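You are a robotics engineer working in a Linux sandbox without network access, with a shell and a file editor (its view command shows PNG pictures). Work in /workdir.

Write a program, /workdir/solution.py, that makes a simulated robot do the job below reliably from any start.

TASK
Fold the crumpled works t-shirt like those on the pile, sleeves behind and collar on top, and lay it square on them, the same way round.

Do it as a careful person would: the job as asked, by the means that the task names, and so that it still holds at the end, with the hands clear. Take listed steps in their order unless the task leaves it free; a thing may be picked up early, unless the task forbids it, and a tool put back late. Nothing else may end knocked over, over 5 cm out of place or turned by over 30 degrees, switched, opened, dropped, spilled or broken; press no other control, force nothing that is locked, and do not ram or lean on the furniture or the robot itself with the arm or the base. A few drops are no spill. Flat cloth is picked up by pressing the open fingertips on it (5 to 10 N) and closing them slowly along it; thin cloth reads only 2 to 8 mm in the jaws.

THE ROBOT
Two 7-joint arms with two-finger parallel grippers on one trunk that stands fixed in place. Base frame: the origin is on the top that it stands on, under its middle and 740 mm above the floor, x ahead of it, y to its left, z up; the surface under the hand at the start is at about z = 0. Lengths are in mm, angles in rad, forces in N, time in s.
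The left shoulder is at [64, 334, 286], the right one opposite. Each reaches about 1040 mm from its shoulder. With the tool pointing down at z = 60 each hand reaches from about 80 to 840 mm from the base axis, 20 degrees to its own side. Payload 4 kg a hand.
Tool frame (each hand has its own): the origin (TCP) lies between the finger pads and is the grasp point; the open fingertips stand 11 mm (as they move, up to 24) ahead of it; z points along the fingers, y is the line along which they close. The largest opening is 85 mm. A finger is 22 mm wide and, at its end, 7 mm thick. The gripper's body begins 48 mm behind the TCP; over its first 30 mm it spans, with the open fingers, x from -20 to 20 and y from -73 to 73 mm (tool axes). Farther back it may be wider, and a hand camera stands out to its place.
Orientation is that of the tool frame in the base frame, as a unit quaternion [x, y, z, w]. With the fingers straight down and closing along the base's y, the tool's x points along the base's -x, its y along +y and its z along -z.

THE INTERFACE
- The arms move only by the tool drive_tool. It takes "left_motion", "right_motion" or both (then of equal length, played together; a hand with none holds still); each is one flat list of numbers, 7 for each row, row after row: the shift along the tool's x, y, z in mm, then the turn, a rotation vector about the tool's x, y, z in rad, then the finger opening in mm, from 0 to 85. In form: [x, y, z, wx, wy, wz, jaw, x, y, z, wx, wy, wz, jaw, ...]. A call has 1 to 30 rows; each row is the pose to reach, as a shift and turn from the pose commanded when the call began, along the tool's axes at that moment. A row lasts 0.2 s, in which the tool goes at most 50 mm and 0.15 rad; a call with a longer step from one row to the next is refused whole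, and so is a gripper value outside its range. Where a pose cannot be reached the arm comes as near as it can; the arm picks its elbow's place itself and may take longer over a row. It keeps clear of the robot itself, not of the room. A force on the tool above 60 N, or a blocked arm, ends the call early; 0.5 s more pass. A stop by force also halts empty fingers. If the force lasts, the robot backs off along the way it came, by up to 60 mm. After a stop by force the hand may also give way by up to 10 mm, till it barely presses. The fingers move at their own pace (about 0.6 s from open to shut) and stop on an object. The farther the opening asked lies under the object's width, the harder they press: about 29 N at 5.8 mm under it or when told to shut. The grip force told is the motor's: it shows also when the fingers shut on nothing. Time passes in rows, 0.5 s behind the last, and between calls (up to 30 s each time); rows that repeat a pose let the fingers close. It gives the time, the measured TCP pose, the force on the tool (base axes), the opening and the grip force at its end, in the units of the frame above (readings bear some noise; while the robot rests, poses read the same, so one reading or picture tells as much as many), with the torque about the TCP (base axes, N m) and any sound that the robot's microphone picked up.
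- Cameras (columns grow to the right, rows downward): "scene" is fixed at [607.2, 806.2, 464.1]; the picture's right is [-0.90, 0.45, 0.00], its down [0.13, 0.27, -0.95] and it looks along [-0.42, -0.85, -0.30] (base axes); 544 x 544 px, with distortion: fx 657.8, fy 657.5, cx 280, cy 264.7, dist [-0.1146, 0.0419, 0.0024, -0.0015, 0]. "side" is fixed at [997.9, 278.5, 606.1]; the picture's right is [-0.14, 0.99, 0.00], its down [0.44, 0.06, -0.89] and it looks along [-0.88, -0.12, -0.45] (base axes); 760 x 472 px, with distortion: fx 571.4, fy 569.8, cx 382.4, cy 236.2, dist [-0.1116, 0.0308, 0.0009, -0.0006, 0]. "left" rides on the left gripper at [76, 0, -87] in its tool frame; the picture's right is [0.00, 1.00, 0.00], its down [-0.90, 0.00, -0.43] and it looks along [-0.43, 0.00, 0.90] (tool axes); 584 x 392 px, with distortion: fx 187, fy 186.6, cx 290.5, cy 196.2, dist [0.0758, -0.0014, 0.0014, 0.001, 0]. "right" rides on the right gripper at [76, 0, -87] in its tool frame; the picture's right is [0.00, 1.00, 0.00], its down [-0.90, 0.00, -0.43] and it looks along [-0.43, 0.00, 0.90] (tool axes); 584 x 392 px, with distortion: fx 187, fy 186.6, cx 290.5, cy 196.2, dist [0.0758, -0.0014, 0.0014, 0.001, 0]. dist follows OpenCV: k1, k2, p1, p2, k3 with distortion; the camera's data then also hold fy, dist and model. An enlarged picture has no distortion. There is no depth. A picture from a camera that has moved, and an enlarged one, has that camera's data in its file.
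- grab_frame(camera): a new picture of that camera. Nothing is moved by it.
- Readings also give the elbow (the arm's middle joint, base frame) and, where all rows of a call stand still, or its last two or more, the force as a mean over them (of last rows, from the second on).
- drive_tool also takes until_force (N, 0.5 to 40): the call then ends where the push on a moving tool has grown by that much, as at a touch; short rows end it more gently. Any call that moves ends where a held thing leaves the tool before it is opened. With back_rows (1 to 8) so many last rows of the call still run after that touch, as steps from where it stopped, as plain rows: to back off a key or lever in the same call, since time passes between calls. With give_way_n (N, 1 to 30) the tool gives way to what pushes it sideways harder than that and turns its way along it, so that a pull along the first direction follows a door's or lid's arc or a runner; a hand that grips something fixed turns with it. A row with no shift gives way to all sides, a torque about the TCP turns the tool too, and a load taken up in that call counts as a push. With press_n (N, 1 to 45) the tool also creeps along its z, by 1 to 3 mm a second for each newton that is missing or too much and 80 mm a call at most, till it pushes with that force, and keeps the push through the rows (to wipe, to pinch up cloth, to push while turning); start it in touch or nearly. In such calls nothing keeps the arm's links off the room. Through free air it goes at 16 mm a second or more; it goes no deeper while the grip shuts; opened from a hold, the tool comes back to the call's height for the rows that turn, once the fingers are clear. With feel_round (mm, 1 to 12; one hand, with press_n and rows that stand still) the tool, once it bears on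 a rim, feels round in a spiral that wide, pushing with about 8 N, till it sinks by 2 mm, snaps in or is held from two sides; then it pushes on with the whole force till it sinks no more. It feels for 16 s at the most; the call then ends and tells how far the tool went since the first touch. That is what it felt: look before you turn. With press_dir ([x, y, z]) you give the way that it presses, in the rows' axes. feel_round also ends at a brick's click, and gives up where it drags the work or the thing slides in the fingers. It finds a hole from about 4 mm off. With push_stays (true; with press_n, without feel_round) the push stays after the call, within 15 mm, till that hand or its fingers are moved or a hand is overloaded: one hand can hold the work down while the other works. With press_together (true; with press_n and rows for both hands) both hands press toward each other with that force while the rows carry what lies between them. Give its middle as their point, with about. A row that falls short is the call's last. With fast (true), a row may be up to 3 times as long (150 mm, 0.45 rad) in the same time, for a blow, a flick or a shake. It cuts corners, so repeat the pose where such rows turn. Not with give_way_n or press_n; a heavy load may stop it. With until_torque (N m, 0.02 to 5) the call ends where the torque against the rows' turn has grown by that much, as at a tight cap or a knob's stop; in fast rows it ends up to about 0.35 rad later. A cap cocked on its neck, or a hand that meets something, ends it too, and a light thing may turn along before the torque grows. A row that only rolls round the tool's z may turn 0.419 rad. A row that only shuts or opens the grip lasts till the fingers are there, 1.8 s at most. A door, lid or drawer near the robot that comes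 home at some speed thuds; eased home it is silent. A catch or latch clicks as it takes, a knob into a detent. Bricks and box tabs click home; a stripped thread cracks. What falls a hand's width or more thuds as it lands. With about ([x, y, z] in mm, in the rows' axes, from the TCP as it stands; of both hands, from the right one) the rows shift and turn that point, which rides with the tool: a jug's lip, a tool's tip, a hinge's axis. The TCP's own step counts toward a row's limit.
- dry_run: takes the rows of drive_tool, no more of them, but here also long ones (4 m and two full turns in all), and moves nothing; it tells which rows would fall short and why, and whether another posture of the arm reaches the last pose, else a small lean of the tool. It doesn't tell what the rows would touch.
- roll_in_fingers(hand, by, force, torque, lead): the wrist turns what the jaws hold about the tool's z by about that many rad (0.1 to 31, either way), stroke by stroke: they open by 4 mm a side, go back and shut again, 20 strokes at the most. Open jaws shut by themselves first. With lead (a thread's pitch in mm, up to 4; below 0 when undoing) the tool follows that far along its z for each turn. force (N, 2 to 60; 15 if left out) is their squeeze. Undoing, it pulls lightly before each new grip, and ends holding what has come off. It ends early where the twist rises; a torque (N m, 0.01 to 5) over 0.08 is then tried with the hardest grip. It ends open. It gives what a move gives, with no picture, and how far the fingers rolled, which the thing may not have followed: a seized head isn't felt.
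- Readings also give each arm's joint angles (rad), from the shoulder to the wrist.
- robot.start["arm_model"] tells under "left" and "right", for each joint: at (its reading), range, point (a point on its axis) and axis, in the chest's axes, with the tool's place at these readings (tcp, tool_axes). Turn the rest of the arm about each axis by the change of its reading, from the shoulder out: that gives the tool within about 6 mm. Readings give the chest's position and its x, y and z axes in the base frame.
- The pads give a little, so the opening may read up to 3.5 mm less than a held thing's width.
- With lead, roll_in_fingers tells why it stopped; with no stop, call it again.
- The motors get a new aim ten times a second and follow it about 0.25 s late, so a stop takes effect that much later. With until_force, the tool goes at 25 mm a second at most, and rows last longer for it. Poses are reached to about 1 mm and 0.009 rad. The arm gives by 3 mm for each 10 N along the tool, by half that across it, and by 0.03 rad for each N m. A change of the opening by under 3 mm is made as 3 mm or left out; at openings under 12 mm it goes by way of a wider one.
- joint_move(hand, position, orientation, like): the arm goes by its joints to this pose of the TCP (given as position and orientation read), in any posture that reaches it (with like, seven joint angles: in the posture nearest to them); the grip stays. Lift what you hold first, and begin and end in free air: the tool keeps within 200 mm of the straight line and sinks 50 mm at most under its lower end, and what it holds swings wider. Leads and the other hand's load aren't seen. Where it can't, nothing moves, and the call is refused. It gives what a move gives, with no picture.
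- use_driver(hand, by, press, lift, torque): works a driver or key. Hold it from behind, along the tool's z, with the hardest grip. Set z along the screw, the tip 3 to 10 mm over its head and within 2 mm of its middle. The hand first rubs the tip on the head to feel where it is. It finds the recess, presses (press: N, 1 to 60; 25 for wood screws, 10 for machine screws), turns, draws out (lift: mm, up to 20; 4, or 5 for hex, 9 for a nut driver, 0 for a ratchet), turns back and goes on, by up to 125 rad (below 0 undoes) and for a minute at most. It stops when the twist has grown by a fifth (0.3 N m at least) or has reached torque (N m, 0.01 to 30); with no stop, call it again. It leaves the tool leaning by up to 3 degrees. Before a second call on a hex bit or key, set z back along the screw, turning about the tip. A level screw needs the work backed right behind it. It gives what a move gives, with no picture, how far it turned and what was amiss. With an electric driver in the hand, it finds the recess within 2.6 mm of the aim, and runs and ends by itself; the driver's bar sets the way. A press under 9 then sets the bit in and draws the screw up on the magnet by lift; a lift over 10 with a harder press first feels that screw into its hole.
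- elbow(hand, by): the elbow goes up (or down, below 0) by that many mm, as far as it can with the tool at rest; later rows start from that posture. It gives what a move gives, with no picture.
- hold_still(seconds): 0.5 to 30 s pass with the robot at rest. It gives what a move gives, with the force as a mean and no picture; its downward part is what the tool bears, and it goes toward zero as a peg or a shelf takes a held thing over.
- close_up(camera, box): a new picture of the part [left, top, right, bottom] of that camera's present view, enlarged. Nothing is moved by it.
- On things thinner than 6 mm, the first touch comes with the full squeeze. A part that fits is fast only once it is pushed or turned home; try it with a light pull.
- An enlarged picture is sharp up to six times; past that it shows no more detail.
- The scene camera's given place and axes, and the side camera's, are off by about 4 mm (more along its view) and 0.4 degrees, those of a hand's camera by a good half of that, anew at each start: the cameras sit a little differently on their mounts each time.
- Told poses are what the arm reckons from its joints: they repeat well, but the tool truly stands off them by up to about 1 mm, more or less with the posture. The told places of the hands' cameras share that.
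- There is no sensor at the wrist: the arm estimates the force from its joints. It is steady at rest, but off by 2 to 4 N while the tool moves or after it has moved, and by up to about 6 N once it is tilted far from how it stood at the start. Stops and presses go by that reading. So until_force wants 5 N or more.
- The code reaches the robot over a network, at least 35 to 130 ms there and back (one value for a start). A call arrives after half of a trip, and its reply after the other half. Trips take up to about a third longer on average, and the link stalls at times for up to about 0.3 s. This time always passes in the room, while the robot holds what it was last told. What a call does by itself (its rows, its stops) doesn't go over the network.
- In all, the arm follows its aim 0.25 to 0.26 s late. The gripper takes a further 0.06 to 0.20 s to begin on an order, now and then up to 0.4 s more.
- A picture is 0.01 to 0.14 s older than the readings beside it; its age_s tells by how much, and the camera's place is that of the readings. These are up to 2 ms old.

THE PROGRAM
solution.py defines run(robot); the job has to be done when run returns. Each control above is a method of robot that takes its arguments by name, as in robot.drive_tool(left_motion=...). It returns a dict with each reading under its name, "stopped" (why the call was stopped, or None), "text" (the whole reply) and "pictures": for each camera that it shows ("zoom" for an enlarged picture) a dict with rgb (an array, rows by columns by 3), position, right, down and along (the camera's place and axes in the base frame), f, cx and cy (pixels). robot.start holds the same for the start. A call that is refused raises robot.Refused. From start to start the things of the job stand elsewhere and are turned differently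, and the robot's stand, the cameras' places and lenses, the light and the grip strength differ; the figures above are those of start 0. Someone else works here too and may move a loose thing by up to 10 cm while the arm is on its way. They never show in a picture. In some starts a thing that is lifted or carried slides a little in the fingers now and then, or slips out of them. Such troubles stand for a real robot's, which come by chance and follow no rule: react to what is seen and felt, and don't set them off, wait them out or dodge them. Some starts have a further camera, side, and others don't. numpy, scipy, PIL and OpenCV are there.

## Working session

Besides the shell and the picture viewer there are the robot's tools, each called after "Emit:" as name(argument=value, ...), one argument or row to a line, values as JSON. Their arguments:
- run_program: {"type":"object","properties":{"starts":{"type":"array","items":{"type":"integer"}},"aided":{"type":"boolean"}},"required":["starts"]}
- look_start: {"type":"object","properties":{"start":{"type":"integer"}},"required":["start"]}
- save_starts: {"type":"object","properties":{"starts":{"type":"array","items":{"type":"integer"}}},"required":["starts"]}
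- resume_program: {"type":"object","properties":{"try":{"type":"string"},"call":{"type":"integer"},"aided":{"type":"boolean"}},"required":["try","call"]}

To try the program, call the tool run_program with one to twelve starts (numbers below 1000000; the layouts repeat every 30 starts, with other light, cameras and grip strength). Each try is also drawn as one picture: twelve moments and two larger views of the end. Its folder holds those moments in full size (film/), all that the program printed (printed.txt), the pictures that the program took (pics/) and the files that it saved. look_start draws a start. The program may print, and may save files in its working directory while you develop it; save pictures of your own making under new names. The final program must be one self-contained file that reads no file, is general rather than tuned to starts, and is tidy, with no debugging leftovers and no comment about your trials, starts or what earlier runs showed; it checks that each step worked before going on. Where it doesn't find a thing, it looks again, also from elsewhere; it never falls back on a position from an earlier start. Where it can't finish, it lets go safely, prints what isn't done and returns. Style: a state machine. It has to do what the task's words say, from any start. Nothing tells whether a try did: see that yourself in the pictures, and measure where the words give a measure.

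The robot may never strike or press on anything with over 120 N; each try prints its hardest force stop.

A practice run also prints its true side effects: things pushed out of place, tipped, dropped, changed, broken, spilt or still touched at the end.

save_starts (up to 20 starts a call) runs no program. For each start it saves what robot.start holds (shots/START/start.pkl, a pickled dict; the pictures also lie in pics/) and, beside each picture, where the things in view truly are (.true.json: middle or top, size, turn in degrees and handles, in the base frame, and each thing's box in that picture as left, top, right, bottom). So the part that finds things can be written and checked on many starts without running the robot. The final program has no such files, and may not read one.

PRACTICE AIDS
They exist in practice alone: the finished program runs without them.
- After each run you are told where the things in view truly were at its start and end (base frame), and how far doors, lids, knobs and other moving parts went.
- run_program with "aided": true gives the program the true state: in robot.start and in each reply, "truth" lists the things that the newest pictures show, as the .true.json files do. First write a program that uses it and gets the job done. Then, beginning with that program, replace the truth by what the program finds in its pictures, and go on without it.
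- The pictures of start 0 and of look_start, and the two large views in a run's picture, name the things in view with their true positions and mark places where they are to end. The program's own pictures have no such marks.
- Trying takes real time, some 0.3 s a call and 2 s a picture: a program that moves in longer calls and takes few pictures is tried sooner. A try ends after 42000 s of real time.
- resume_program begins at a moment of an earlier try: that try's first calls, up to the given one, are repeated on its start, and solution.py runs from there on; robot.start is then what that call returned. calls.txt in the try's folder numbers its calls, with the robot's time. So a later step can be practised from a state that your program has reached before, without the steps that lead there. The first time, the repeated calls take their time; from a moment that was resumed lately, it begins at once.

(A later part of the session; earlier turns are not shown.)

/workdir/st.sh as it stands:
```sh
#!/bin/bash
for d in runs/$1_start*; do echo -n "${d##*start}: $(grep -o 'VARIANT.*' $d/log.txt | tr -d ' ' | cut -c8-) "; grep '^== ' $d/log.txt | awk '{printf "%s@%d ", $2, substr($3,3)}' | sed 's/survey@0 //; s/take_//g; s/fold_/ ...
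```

Emit:
run_program(
  starts=[100,130,104,134,85,88,58,136,166,35,43,47],
  aided=true,
)

```text
start 100: the program ran to its end; ended at 354 s after 168 calls; force stops 0; side effects: wear pile was pushed out of place; wear tee is still touched; picture: runs/018_start100/film.png
truly, at the start (base frame, mm): works t-shirt middle [153.0, -135.0, 45.0], its own corners (two of the hem, then the upper outer ends) [[160.0, -125.0, 55.0], [71.0, -110.0, 1.0], [139.0, -113.0, 1.0], [102.0, -251.0, 1.0]], the middle of its top edge [133.0, -169.0, 4.0], 13% lying open; folded works t-shirt middle [127.0, -576.0, 29.0], turned -89.0 degrees; folded works t-shirt middle [145.0, -583.0, 9.0], turned -91.0 degrees
truly, at the end (base frame, mm): works t-shirt middle [479.0, 67.0, 458.0], its own corners (two of the hem, then the upper outer ends) [[484.0, -43.0, 303.0], [433.0, -388.0, 575.0], [481.0, -59.0, 167.0], [500.0, 415.0, 593.0]], the middle of its top edge [477.0, 288.0, 317.0], 15% lying open

start 130: the program ran to its end; ended at 315 s after 150 calls; force stops 0; side effects: wear pile was pushed out of place; picture: runs/018_start130/film.png
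truly, at the start (base frame, mm): works t-shirt middle [153.0, -135.0, 45.0], its own corners (two of the hem, then the upper outer ends) [[160.0, -125.0, 55.0], [71.0, -110.0, 1.0], [139.0, -113.0, 1.0], [102.0, -251.0, 1.0]], the middle of its top edge [133.0, -169.0, 4.0], 13% lying open; folded works t-shirt middle [127.0, -576.0, 29.0], turned -89.0 degrees; folded works t-shirt middle [145.0, -583.0, 9.0], turned -91.0 degrees
truly, at the end (base frame, mm): works t-shirt middle [331.0, -572.0, 53.0], its own corners (two of the hem, then the upper outer ends) [[506.0, -490.0, 41.0], [449.0, -540.0, 41.0], [382.0, -528.0, 40.0], [363.0, -619.0, 60.0]], the middle of its top edge [498.0, -563.0, 46.0], 27% lying open

start 104: the program ran to its end; ended at 343 s after 161 calls; force stops 0; side effects: wear pile was pushed out of place; picture: runs/018_start104/film.png
truly, at the start (base frame, mm): works t-shirt middle [194.0, -187.0, 45.0], its own corners (two of the hem, then the upper outer ends) [[201.0, -177.0, 55.0], [113.0, -159.0, 2.0], [181.0, -164.0, 1.0], [139.0, -300.0, 1.0]], the middle of its top edge [173.0, -219.0, 4.0], 13% lying open; folded works t-shirt middle [177.0, -626.0, 29.0], turned -89.0 degrees; folded works t-shirt middle [195.0, -633.0, 9.0], turned -91.0 degrees
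truly, at the end (base frame, mm): works t-shirt middle [357.0, -623.0, 51.0], its own corners (two of the hem, then the upper outer ends) [[459.0, -580.0, 54.0], [482.0, -675.0, 46.0], [428.0, -577.0, 40.0], [431.0, -671.0, 52.0]], the middle of its top edge [550.0, -618.0, 41.0], 30% lying open

start 134: the program ran to its end; ended at 290 s after 139 calls; force stops 0; side effects: wear pile was pushed out of place; picture: runs/018_start134/film.png
truly, at the start (base frame, mm): works t-shirt middle [194.0, -187.0, 45.0], its own corners (two of the hem, then the upper outer ends) [[201.0, -177.0, 55.0], [113.0, -159.0, 2.0], [181.0, -164.0, 1.0], [139.0, -300.0, 1.0]], the middle of its top edge [173.0, -219.0, 4.0], 13% lying open; folded works t-shirt middle [177.0, -626.0, 29.0], turned -89.0 degrees; folded works t-shirt middle [195.0, -633.0, 9.0], turned -91.0 degrees
truly, at the end (base frame, mm): works t-shirt middle [367.0, -626.0, 50.0], its own corners (two of the hem, then the upper outer ends) [[503.0, -547.0, 48.0], [502.0, -643.0, 41.0], [427.0, -568.0, 41.0], [411.0, -675.0, 49.0]], the middle of its top edge [533.0, -612.0, 45.0], 27% lying open

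start 85: the program ran to its end; ended at 347 s after 167 calls; force stops 0; side effects: wear pile was pushed out of place; wear tee is still touched; picture: runs/018_start85/film.png
truly, at the start (base frame, mm): works t-shirt middle [202.0, -133.0, 45.0], its own corners (two of the hem, then the upper outer ends) [[214.0, -131.0, 55.0], [165.0, -55.0, 1.0], [209.0, -107.0, 1.0], [82.0, -173.0, 1.0]], the middle of its top edge [164.0, -141.0, 4.0], 13% lying open; folded works t-shirt middle [177.0, -626.0, 29.0], turned -89.0 degrees; folded works t-shirt middle [195.0, -633.0, 9.0], turned -91.0 degrees
truly, at the end (base frame, mm): works t-shirt middle [414.0, 372.0, 141.0], its own corners (two of the hem, then the upper outer ends) [[413.0, 262.0, 2.0], [462.0, 219.0, 2.0], [377.0, 332.0, 64.0], [371.0, 480.0, 181.0]], the middle of its top edge [460.0, 442.0, 353.0], 18% lying open; folded works t-shirt middle [428.0, -275.0, 29.0], turned -87.0 degrees; folded works t-shirt middle [436.0, -277.0, 9.0], turned -89.0 degrees

start 88: the program ran to its end; ended at 374 s after 169 calls; force stops 0; side effects: none; picture: runs/018_start88/film.png
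truly, at the start (base frame, mm): works t-shirt middle [174.0, -135.0, 45.0], its own corners (two of the hem, then the upper outer ends) [[183.0, -127.0, 55.0], [99.0, -93.0, 1.0], [165.0, -110.0, 1.0], [99.0, -237.0, 1.0]], the middle of its top edge [147.0, -163.0, 4.0], 13% lying open; folded works t-shirt middle [177.0, -626.0, 29.0], turned -89.0 degrees
truly, at the end (base frame, mm): works t-shirt middle [139.0, -641.0, 51.0], its own corners (two of the hem, then the upper outer ends) [[287.0, -578.0, 41.0], [254.0, -650.0, 41.0], [211.0, -591.0, 40.0], [196.0, -700.0, 50.0]], the middle of its top edge [317.0, -638.0, 41.0], 28% lying open; folded works t-shirt middle [167.0, -635.0, 29.0], turned -89.0 degrees; folded works t-shirt middle [182.0, -620.0, 9.0], turned -90.0 degrees

start 58: the program ran to its end; ended at 286 s after 139 calls; force stops 0; side effects: wear pile was pushed out of place; picture: runs/018_start58/film.png
truly, at the start (base frame, mm): works t-shirt middle [174.0, -135.0, 45.0], its own corners (two of the hem, then the upper outer ends) [[183.0, -127.0, 55.0], [99.0, -93.0, 1.0], [165.0, -110.0, 1.0], [99.0, -237.0, 1.0]], the middle of its top edge [147.0, -163.0, 4.0], 13% lying open; folded works t-shirt middle [177.0, -626.0, 29.0], turned -89.0 degrees; folded works t-shirt middle [195.0, -633.0, 9.0], turned -91.0 degrees
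truly, at the end (base frame, mm): works t-shirt middle [368.0, -622.0, 52.0], its own corners (two of the hem, then the upper outer ends) [[501.0, -562.0, 50.0], [494.0, -635.0, 41.0], [433.0, -562.0, 41.0], [411.0, -667.0, 49.0]], the middle of its top edge [549.0, -613.0, 41.0], 28% lying open

start 136: the program ran to its end; ended at 260 s after 158 calls; force stops 0; side effects: wear pile was pushed out of place; picture: runs/018_start136/film.png
truly, at the start (base frame, mm): works t-shirt middle [171.0, -153.0, 45.0], its own corners (two of the hem, then the upper outer ends) [[172.0, -141.0, 55.0], [86.0, -169.0, 1.0], [147.0, -140.0, 1.0], [180.0, -278.0, 1.0]], the middle of its top edge [169.0, -191.0, 4.0], 13% lying open; folded works t-shirt middle [426.0, -459.0, 29.0], turned -44.0 degrees; folded works t-shirt middle [443.0, -451.0, 9.0], turned -46.0 degrees
truly, at the end (base frame, mm): works t-shirt middle [349.0, -251.0, 25.0], its own corners (two of the hem, then the upper outer ends) [[341.0, 7.0, 2.0], [642.0, -291.0, 41.0], [606.0, -398.0, 42.0], [178.0, -48.0, 18.0]], the middle of its top edge [417.0, -116.0, 6.0], 49% lying open; folded works t-shirt middle [502.0, -296.0, 29.0], turned -41.0 degrees

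start 166: the program ran to its end; ended at 269 s after 143 calls; force stops 0; side effects: wear tee is still touched; picture: runs/018_start166/film.png
truly, at the start (base frame, mm): works t-shirt middle [171.0, -153.0, 45.0], its own corners (two of the hem, then the upper outer ends) [[172.0, -141.0, 55.0], [86.0, -169.0, 1.0], [147.0, -140.0, 1.0], [180.0, -278.0, 1.0]], the middle of its top edge [169.0, -191.0, 4.0], 13% lying open; folded works t-shirt middle [426.0, -459.0, 29.0], turned -44.0 degrees; folded works t-shirt middle [443.0, -451.0, 9.0], turned -46.0 degrees
truly, at the end (base frame, mm): works t-shirt middle [304.0, -376.0, 25.0], its own corners (two of the hem, then the upper outer ends) [[383.0, -143.0, 2.0], [520.0, -480.0, 53.0], [516.0, -514.0, 40.0], [196.0, -111.0, 20.0]], the middle of its top edge [418.0, -283.0, 39.0], 43% lying open; folded works t-shirt middle [434.0, -481.0, 29.0], turned -48.0 degrees; folded works t-shirt middle [451.0, -480.0, 9.0], turned -50.0 degrees

start 35: the program ran to its end; ended at 236 s after 114 calls; force stops 0; side effects: none; picture: runs/018_start35/film.png
truly, at the start (base frame, mm): works t-shirt middle [353.0, 207.0, 45.0], its own corners (two of the hem, then the upper outer ends) [[342.0, 209.0, 55.0], [363.0, 121.0, 1.0], [338.0, 185.0, 1.0], [479.0, 206.0, 1.0]], the middle of its top edge [392.0, 202.0, 4.0], 13% lying open; folded works t-shirt middle [671.0, 497.0, 29.0], turned 46.0 degrees; folded works t-shirt middle [663.0, 514.0, 9.0], turned 44.0 degrees
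truly, at the end (base frame, mm): works t-shirt middle [707.0, 477.0, 52.0], its own corners (two of the hem, then the upper outer ends) [[551.0, 528.0, 41.0], [671.0, 533.0, 43.0], [655.0, 470.0, 40.0], [677.0, 559.0, 58.0]], the middle of its top edge [577.0, 608.0, 41.0], 28% lying open

start 43: the program ran to its end; ended at 190 s after 98 calls; force stops 0; side effects: none; picture: runs/018_start43/film.png
truly, at the start (base frame, mm): works t-shirt middle [197.0, 28.0, 45.0], its own corners (two of the hem, then the upper outer ends) [[187.0, 35.0, 54.0], [167.0, -53.0, 1.0], [174.0, 15.0, 1.0], [309.0, -30.0, 1.0]], the middle of its top edge [229.0, 6.0, 4.0], 13% lying open; folded works t-shirt middle [530.0, 356.0, 29.0], turned 46.0 degrees; folded works t-shirt middle [522.0, 373.0, 9.0], turned 44.0 degrees
truly, at the end (base frame, mm): works t-shirt middle [553.0, 339.0, 53.0], its own corners (two of the hem, then the upper outer ends) [[403.0, 375.0, 43.0], [471.0, 396.0, 43.0], [488.0, 365.0, 40.0], [534.0, 417.0, 49.0]], the middle of its top edge [419.0, 473.0, 41.0], 28% lying open; folded works t-shirt middle [530.0, 356.0, 29.0], turned 46.0 degrees

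start 47: the program ran to its end; ended at 232 s after 111 calls; force stops 0; side effects: none; picture: runs/018_start47/film.png
truly, at the start (base frame, mm): works t-shirt middle [291.0, 141.0, 45.0], its own corners (two of the hem, then the upper outer ends) [[279.0, 139.0, 55.0], [331.0, 65.0, 1.0], [285.0, 115.0, 1.0], [409.0, 186.0, 1.0]], the middle of its top edge [328.0, 151.0, 4.0], 13% lying open; folded works t-shirt middle [600.0, 426.0, 29.0], turned 46.0 degrees; folded works t-shirt middle [592.0, 444.0, 9.0], turned 44.0 degrees
truly, at the end (base frame, mm): works t-shirt middle [625.0, 407.0, 52.0], its own corners (two of the hem, then the upper outer ends) [[475.0, 386.0, 50.0], [542.0, 466.0, 41.0], [561.0, 415.0, 40.0], [590.0, 466.0, 59.0]], the middle of its top edge [485.0, 531.0, 41.0], 28% lying open; folded works t-shirt middle [603.0, 420.0, 29.0], turned 48.0 degrees; folded works t-shirt middle [592.0, 433.0, 9.0], turned 46.0 degrees
```

```bash
cd /workdir; ./st.sh 018; wc -l prog/*.py
```

```text
100:  pick_up@52 place_pile@69 lowest@112 examine@144 drop_one_hold@152 lowest@157 examine@183 sleeve@196 examine@214 spread@223 across@236 sides@270 recover@280 pick_up@282 lowest@300 examine@343 sleeve@353 real=13745
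     Set back: the cross fold lies at the wrong place
     CAPPED
104:  pick_up@53 place_pile@66 lowest@110 examine@144 drop_one_hold@154 lowest@159 examine@186 sleeve@207 examine@232 spread@248 across@259 sides@282 inspect@317 return_pile@321 retry_return@334 finish@341 real=13659
     Set back: the hands did not get there (stopped in row 3 (right hand): the held thing left the tool; the commanded pose is now the measured one)
     Set back: the pile does not show where it was
     Not done: the pile is not back in its place
130:  pick_up@54 recover@72 pick_up@74 place_pile@86 lowest@131 examine@161 sleeve@170 examine@188 spread@197 across@211 sides@238 inspect@281 return_pile@291 retry_return@303 finish@314 real=11544
     Set back: the hands did not get there (they fell short)
     Set back: the hands did not get there (stopped in row 3 (right hand): the held thing left the tool; the commanded pose is now the measured one)
     Set back: the pile does not show where it was
     Not done: the pile is not back in its place
134:  pick_up@57 place_pile@70 lowest@117 examine@147 sleeve@155 examine@174 spread@182 across@195 sides@225 inspect@259 return_pile@266 retry_return@281 finish@289 real=11567
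     Set back: the hands did not get there (stopped in row 3 (right hand): the held thing left the tool; the commanded pose is now the measured one)
     Set back: the pile does not show where it was
     Not done: the pile is not back in its place
136:  pick_up@46 place_pile@59 lowest@93 examine@124 sleeve@133 examine@153 spread@166 across@175 sides@197 recover@217 recover@222 recover@227 recover@232 recover@236 recover@241 recover@246 recover@251 give_up@255 finish@257 real=13722
     text: the left upper arm leant on something, up to 36 N
     Set back: the hands did not get there (stopped in row 1 (left hand): the arm was blocked; the commanded pose is now the measured one)
     Set back: the hands did not get there (they fell short)
     Set back: the hands did not get there (they fell short)
     Set back: the hands did not get there (they fell short)
     Set back: the hands did not get there (they fell short)
     Set back: the hands did not get there (they fell short)
     Set back: the hands did not get there (they fell short)
     Set back: the hands did not get there (they fell short)
     Set back: the hands did not get there (they fell short)
     text: the left upper arm leant on something, up to 44 N
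     Set back: the hands did not get there (stopped in row 3 (left hand): the arm was blocked; the commanded pose is now the measured one)
     Not done: the shirt is not folded and on the pile; the pile is not back in its place
166:  pick_up@47 place_pile@61 lowest@83 examine@108 sleeve@116 examine@135 spread@144 across@154 sides@174 recover@194 recover@196 recover@197 recover@199 recover@201 recover@203 recover@205 recover@207 give_up@209 return_pile@209 retry_return@246 return_pile@252 finish@268 real=10176
     text: the left upper arm leant on something, up to 19 N
     text: the left upper arm leant on something, up to 20 N
     text: the left upper arm leant on something, up to 55 N
     Set back: the hands did not get there (stopped in row 1 (left hand): the arm was blocked (upper arm on something outside); the commanded pose is now t
     text: the left upper arm leant on something, up to 34 N
     text: the left upper arm leant on something, up to 61 N
     Set back: the hands did not get there (stopped in row 1 (left hand): the arm was blocked (upper arm on something outside); the commanded pose is now t
     text: the left upper arm leant on something, up to 26 N
     text: the left upper arm leant on something, up to 33 N
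     Set back: the hands did not get there (stopped in row 1 (left hand): the arm was blocked (upper arm on something outside); the commanded pose is now t
     text: the left upper arm leant on something, up to 18 N
     text: the left upper arm leant on something, up to 63 N
     Set back: the hands did not get there (stopped in row 1 (left hand): the arm was blocked (upper arm on something outside); the commanded pose is now t
     text: the left upper arm leant on something, up to 31 N
     text: the left upper arm leant on something, up to 26 N
     Set back: the hands did not get there (stopped in row 1 (left hand): the arm was blocked (upper arm on something outside); the commanded pose is now t
     text: the left upper arm leant on something, up to 16 N
     text: the left upper arm leant on something, up to 34 N
     Set back: the hands did not get there (stopped in row 1 (left hand): the arm was blocked (upper arm on something outside); the commanded pose is now t
     text: the left upper arm leant on something, up to 18 N
     text: the left upper arm leant on something, up to 26 N
     Set back: the hands did not get there (stopped in row 1 (left hand): the arm was blocked (upper arm on something outside); the commanded pose is now t
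     text: the left upper arm leant on something, up to 53 N
     Set back: the hands did not get there (stopped in row 1 (left hand): the arm was blocked (hand on the other arm); the commanded pose is now the measur
     text: the left upper arm leant on something, up to 5 N
     text: the left upper arm leant on something, up to 43 N
     Set back: the hands did not get there (stopped in row 1 (left hand): the arm was blocked (upper arm on something outside); the commanded pose is now t
     text: the left upper arm leant on something, up to 9 N
     Set back: the pile does not show where it was
     Set back: the pile does not show where it was
     Not done: the shirt is not folded and on the pile
35:  pick_up@49 place_pile@65 lowest@85 examine@114 sleeve@124 examine@144 spread@156 across@167 sides@186 inspect@214 return_pile@219 retry_return@228 finish@234 real=9719
     Set back: the hands did not get there (stopped in row 3 (left hand): the held thing left the tool; the commanded pose is now the measured one)
     Set back: the pile does not show where it was
     Not done: the pile is not back in its place
43:  pick_up@44 place_pile@59 lowest@66 examine@88 sleeve@96 examine@114 spread@123 across@133 sides@154 inspect@184 return_pile@189 finish@189 real=8266
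47:  pick_up@49 place_pile@64 lowest@83 examine@111 sleeve@120 examine@139 spread@150 across@160 sides@181 inspect@213 return_pile@220 finish@230 real=9870
58:  pick_up@60 place_pile@77 lowest@122 examine@148 sleeve@157 examine@175 spread@184 across@198 sides@222 inspect@255 return_pile@262 retry_return@278 finish@285 real=10971
     Set back: the hands did not get there (stopped in row 3 (right hand): the held thing left the tool; the commanded pose is now the measured one)
     Set back: the pile does not show where it was
     Not done: the pile is not back in its place
85:  pick_up@55 place_pile@71 lowest@117 examine@147 drop_one_hold@154 lowest@159 examine@190 sleeve@197 examine@214 spread@224 across@240 sides@264 inspect@291 lift_off@296 place_pile@312 lowest@322 drop_one_hold@347 real=12897
     CAPPED
88:  pick_up@55 place_pile@72 lowest@117 examine@149 sleeve@158 examine@175 drop_one_hold@183 lowest@188 examine@218 sleeve@228 examine@245 spread@255 across@273 sides@306 inspect@333 return_pile@338 finish@372 real=13861
   308 prog/a_motion.py
   216 prog/b_vision.py
   722 prog/c_job.py
    95 prog/d_debug.py
  1341 prog/dev.py
  1246 prog/final.py
  3928 total
run 016 (batch B) launched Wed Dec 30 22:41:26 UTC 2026
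run 017 (batch B; prog_016) done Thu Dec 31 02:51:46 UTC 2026
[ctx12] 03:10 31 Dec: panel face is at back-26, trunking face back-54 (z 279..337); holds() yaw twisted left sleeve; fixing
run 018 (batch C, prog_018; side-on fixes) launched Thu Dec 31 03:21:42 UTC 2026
```

```bash
cd /workdir; cat prog/a_motion.py
```

```text
"""Folds the crumpled t-shirt and lays it on the pile of folded ones.

The shirt is hung from its lowest tip, hand after hand, until the hands have its diagonal; the tip that
then hangs lowest is the other sleeve. Held by both sleeves it is laid out. Lifting it by a fold line and
laying it down again tucks the rest behind: first the lower half, then, on the pile, both sides.
"""
from contextlib import suppress

import cv2
import numpy as np
from scipy import ndimage
from scipy.spatial.transform import Rotation

PI = np.pi
UP = np.array([0.0, 0.0, 1.0])
LEVEL = np.zeros(3)
HANDS = ("left", "right")
SIDE = {"left": 1, "right": -1}


class Mishap(Exception):
    """A step did not give what it should."""


def vec(*values):
    return np.array(values, float)


def length(v):
    return np.linalg.norm(v, axis=-1)


def unit(v):
    return v / (length(v)[..., None] + 1e-9)


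def heading(angle):
    return vec(np.cos(angle), np.sin(angle), 0.0)


def bearing(v):
    return float(np.arctan2(v[1], v[0]))


def wrap(angle):
    return (angle + PI) % (2 * PI) - PI


def at_height(p, z):
    return vec(p[0], p[1], z)


def turn(rotation_vector):
    return Rotation.from_rotvec(rotation_vector).as_matrix()


def turn_between(first, second):
    return Rotation.from_matrix(first.T @ second).as_rotvec()


def other(hand):
    return HANDS[hand == "left"]


def pose(tip, yaw, tilt=LEVEL):
    """A hand's pose: its shut fingertips, the way its camera stands out, and the way its fingers tilt."""
    return np.r_[tip, yaw, tilt]


def gap(a, b, c, d):
    """Distances between the line pieces a-b and c-d."""
    e, f, g = b - a, d - c, a - c
    ee, ef, ff, eg, fg = ((p * q).sum(-1) for p, q in ((e, e), (e, f), (f, f), (e, g), (f, g)))
    s = np.clip((ef * fg - ff * eg) / (ee * ff - ef * ef + 1e-3), 0, 1)
    t = np.clip((ef * s + fg) / (ff + 1e-6), 0, 1)
    s = np.clip((ef * t - eg) / (ee + 1e-6), 0, 1)
    return length(g + s[..., None] * e - t[..., None] * f)


class Site:
    """Level axes on the bench: u to the right of a shirt as one looks at it, v toward its collar."""

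    def __init__(self, origin, angle):
        self.origin, self.angle = at_height(origin, 0), angle
        self.u, self.v = heading(angle), heading(angle + PI / 2)

    def at(self, u, v, z=0.0):
        return self.origin + np.multiply.outer(u, self.u) + np.multiply.outer(v, self.v) + np.multiply.outer(z, UP)

    def of(self, p):
        return (p - self.origin) @ self.u, (p - self.origin) @ self.v

    def shifted(self, u, v, angle=0.0):
        return Site(self.at(u, v), self.angle + angle)


class Arm:
    """The geometry of one arm with its elbow up."""

    UPPER, FORE, HAND, FINGER = 421.0, 314.0, 334.0, 24.0
    LEANS = np.arange(-0.9, 2.2, 0.01)
    RADII = vec(48, 48, 44, 44, 26, 24, 16)

    def __init__(self, model, chest):
        points = np.array(model["point"]) + chest
        self.shoulder = at_height(points[0], points[1][2])
        self.sense = np.sign(model["axis"][0][2])

    def outward(self, p):
        return bearing(p[:3] - self.shoulder)

    def easier_yaw(self, p, yaw):
        """Of the two yaws that give the same closing line, the one that turns the wrist less."""
        return yaw if abs(wrap(yaw - self.outward(p))) < PI / 2 else yaw + PI

    def stance(self, wish):
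        """Tilts the hand as little more as the arm needs. Gives the tool's axes, elbow, wrist and strain."""
        tip, yaw = wish[:3], wish[3]
        tilts = wish[4:] + np.outer(self.LEANS, heading(self.outward(tip)))
        angle = length(tilts)[:, None]
        fingers = unit(tilts) * np.sin(angle) - UP * np.cos(angle)
        wrist = tip - self.HAND * fingers
        reach = wrist - self.shoulder
        span, out = length(reach), reach * (1, 1, 0)
        bend = np.arccos(np.clip((span ** 2 - self.UPPER ** 2 - self.FORE ** 2) / (2 * self.UPPER * self.FORE), -1, 1))
        rise = np.arctan2(length(out), reach[:, 2]) - np.arctan2(self.FORE * np.sin(bend), self.UPPER + self.FORE * np.cos(bend))
        elbow = self.shoulder + self.UPPER * (unit(out) * np.sin(rise)[:, None] + np.outer(np.cos(rise), UP))
        flex = np.arccos(np.clip((unit(wrist - elbow) * fingers).sum(1), -1, 1))
        strain = np.maximum.reduce([(span - np.interp(tip[2], [60, 280], [724, 705])) / 300, bend - 2.42, flex - 1.85,
                                    (130 - out @ heading(self.outward(tip))) / 300, 0 * span])
        i = np.argmin(100 * strain + np.abs(self.LEANS))
        axes = turn(np.cross(tilts[i], UP)) @ np.column_stack([heading(yaw), heading(yaw - PI / 2), -UP])
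        return axes, elbow[i], wrist[i], strain[i]

    def links(self, tip, axes, elbow):
        """The ends of the rods, RADII thick, that enclose the arm."""
        x, y, z = axes.T
        wrist, palm = tip - self.HAND * z, tip - 85 * z
        ends = [(at_height(self.shoulder, 0), self.shoulder), (self.shoulder, elbow), (elbow, wrist), (wrist, palm - 45 * z),
                (palm - 45 * y, palm + 45 * y), (palm - 40 * z, palm + 76 * x - 35 * z), (palm, tip - 12 * z)]
        return np.array(ends).transpose(1, 0, 2)

    def joints(self, wish):
        """Rough joint angles for a pose."""
        axes, elbow, wrist, _ = self.stance(wish)
        out = self.outward(wrist)
        upper, fore, hand = (np.arctan2(d @ heading(out), d[2]) % (2 * PI) for d in (elbow - self.shoulder, wrist - elbow, axes[:, 2]))
        return [float(wrap(q)) for q in (self.sense * out, upper, 0, fore - upper, 0, hand - fore, self.sense * (wish[3] - out))]


class Body:
    """The robot's moves in the base frame."""

    MAST = np.array([[[0, 0, 0], [-90, 0, 105], [-10, 0, 110]], [[0, 0, 60], [75, 0, 105], [-185, 0, 740]]], float)
    MAST_RADII = vec(48, 26, 20)

    def __init__(self, robot):
        self.robot, self.reading = robot, robot.start
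        chest = vec(*robot.start["chest position"])
        self.arms = {hand: Arm(robot.start["arm_model"][hand], chest) for hand in HANDS}
        self.jaw = {hand: 85.0 for hand in HANDS}
        self.holding = []

    def tool(self, hand):
        return vec(*self.reading[hand + "_position"]), Rotation.from_quat(self.reading[hand + "_orientation"]).as_matrix()

    def tip(self, hand):
        point, axes = self.tool(hand)
        return point + Arm.FINGER * axes[:, 2]

    def pose(self, hand):
        tip, axes = self.tip(hand), self.tool(hand)[1]
        tilt = unit(at_height(axes[:, 2], 0)) * np.arccos(np.clip(-axes[2, 2], -1, 1))
        return pose(tip, bearing(turn(np.cross(UP, tilt)) @ axes[:, 0]), tilt)

    def offset(self, hand, shift):
        return self.pose(hand) + pose(shift, 0)

    def has_cloth(self, hand):
        return self.jaw[hand] == 0 and self.reading[hand + "_width"] > 1.0

    def rods(self):
        """Starts, ends and radii of the rods that enclose the robot as it stands."""
        links = [self.arms[h].links(self.tip(h), self.tool(h)[1], vec(*self.reading[h + "_elbow"])) for h in HANDS]
        return (*np.concatenate([*links, self.MAST], axis=1), np.r_[Arm.RADII, Arm.RADII, self.MAST_RADII])

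    def drive(self, rows, **options):
        """Plays rows of (fingertip, axes, opening) for each hand, from where the hands stand."""
        motions = {}
        for hand, path in rows.items():
            origin, start = self.tool(hand)
            motions[hand + "_motion"] = [float(x) for tip, axes, jaw in path for x in (
                *(start.T @ (tip - Arm.FINGER * axes[:, 2] - origin)), *turn_between(start, axes), jaw)]
            self.jaw[hand] = path[-1][2]
        self.reading = self.robot.drive_tool(**motions, **options)

    def off_column(self, hand, wish):
        """The pose, moved out of the room that the robot keeps free round the other arm's column."""
        away = at_height(wish[:3] - self.arms[other(hand)].shoulder, 0)
        return wish + pose(unit(away) * max(np.interp(wish[2], [10, 110], [108, 135]) - length(away), 0), 0)

    def rows(self, ways, step):
        """Cuts the hands' ways into rows. Gives them with the number of the leg that each belongs to."""
        def unwound(hand, wish):
            out = self.arms[hand].outward(wish)
            return pose(at_height(wish, max(wish[2], -10 * (self.jaw[hand] == 85))), out + wrap(wish[3] - out), wish[4:])

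        stops = {hand: [unwound(hand, wish) for wish in (self.pose(hand), *way)] for hand, way in ways.items()}
        last = {hand: (self.tip(hand), self.tool(hand)[1]) for hand in ways}
        rows, legs = {hand: [] for hand in ways}, []
        for leg in range(max(map(len, ways.values()))):
            fine, cost = {}, np.full(16, 1e-4)
            for hand, way in ways.items():
                wishes = np.linspace(stops[hand][min(leg, len(way))], stops[hand][min(leg + 1, len(way))], 17)[1:]
                wishes = [self.off_column(hand, wish) for wish in wishes]
                fine[hand] = [last[hand]] + [(wish[:3], self.arms[hand].stance(wish)[0]) for wish in wishes]
                last[hand] = fine[hand][-1]
                tips, axes = map(np.array, zip(*fine[hand]))
                turns = Rotation.from_matrix(axes[:-1].transpose(0, 2, 1) @ axes[1:]).magnitude()
                shifts = length(np.diff(tips - Arm.FINGER * axes[:, :, 2], axis=0))
                cost = np.maximum.reduce([cost, shifts / step, turns / 0.14])
            total = np.r_[0, np.cumsum(cost)]
            for k in np.interp(np.linspace(0, total[-1], int(np.ceil(total[-1])) + 1)[1:], total, np.arange(17)):
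                i = min(int(k), 15)
                legs.append(leg)
                for hand, path in fine.items():
                    (tip, axes), (next_tip, next_axes) = path[i:i + 2]
                    rows[hand].append((tip + (next_tip - tip) * (k - i), axes @ turn(turn_between(axes, next_axes) * (k - i)), self.jaw[hand]))
        return rows, legs

    def move(self, ways, step=47.0, jaw=None, rest=0):
        """Takes the hands together through their lists of poses, and checks that what they hold comes along."""
        self.jaw.update({hand: float(jaw) for hand in ways if jaw is not None and hand not in self.holding})
        setbacks = 0
        while True:
            rows, legs = self.rows(ways, step)
            self.drive({hand: (path + path[-1:] * rest)[:30] for hand, path in rows.items()})
            self.check_holds()
            misses = np.max([[length(tip - self.tip(hand)) for tip, _, _ in path[:30]] for hand, path in rows.items()], axis=0)
            stuck = misses[-1] > 14
            setbacks += stuck
            if self.reading["stopped"] or setbacks > 2:
                raise Mishap(f"the hands did not get there ({self.reading['stopped'] or 'they fell short'})")
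            if not stuck and len(legs) <= 30:
                return
            if stuck:
                self.raise_elbows(ways)
            leg = legs[min(np.argmin(misses) + 1, len(legs) - 1)] if stuck else legs[30]
            ways = {hand: way[min(leg, len(way) - 1):] for hand, way in ways.items()}

    def feel(self, ways, force):
        """Moves slowly until something resists; tells whether anything did."""
        self.drive({hand: path[:30] for hand, path in self.rows(ways, 20.0)[0].items()}, until_force=force)
        self.check_holds()
        return bool(self.reading["stopped"])

    def swing(self, hand, wish):
        """Goes by the joints, which leaves the elbow up."""
        arm = self.arms[hand]
        axes = arm.stance(wish)[0]
        try:
            self.reading = self.robot.joint_move(
                hand=hand, position=(wish[:3] - Arm.FINGER * axes[:, 2]).tolist(), like=arm.joints(wish),
                orientation=Rotation.from_matrix(axes).as_quat().tolist())
        except self.robot.Refused:
            self.move({hand: [wish]})

    def raise_elbows(self, hands=HANDS, slack=False):
        """Mends the posture of arms that have drifted away from elbow up; by the joints only where no cloth is taut."""
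        for hand in hands:
            arm, now = self.arms[hand], self.pose(hand)
            astray = arm.stance(now)[1] - self.reading[hand + "_elbow"]
            drift = np.abs(vec(*self.reading[hand + "_joint angles"]) - arm.joints(now))[:3].max()
            if drift > 0.65 and now[2] > 240 and (slack or hand not in self.holding):
                self.swing(hand, now)
            elif length(astray) > (30 if drift > 0.5 else 80):
                with suppress(self.robot.Refused):
                    self.reading = self.robot.elbow(hand=hand, by=float(max(astray[2], 0) + 15))

    def set_jaws(self, hands, openings, **options):
        self.drive({hand: [(self.tip(hand), self.tool(hand)[1], float(jaw)) for jaw in openings] for hand in hands}, **options)

    def pinch(self, spots, jaw):
        """Comes down on lying cloth, presses and shuts. If a hand gets none, all of these let go again."""
        self.move({hand: [spot + pose(110 * UP, 0), spot + pose(10 * UP, 0)] for hand, spot in spots.items()}, jaw=jaw)
        self.set_jaws(spots, [jaw] * 6, press_n=7)
        self.set_jaws(spots, [0.7 * jaw, 0.4 * jaw, 0], press_n=7)
        if self.reading["stopped"]:
            self.set_jaws(spots, [0, 0], press_n=7)
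        if all(map(self.has_cloth, spots)):
            self.holding += spots
            return True
        self.set_jaws(spots, [jaw])
        self.move({hand: [self.offset(hand, 120 * UP)] for hand in spots})
        return False

    def let_go(self, hands, jaw=50):
        self.holding = [hand for hand in self.holding if hand not in hands]
        self.set_jaws(hands, [jaw])

    def check_holds(self):
        kept = [hand for hand in self.holding if self.has_cloth(hand)]
        if kept != self.holding:
            self.holding = kept
            raise Mishap("the cloth slipped out of the fingers")

    def view(self, camera):
        return View(self.robot.grab_frame(camera=camera)["pictures"][camera], self, camera)
```

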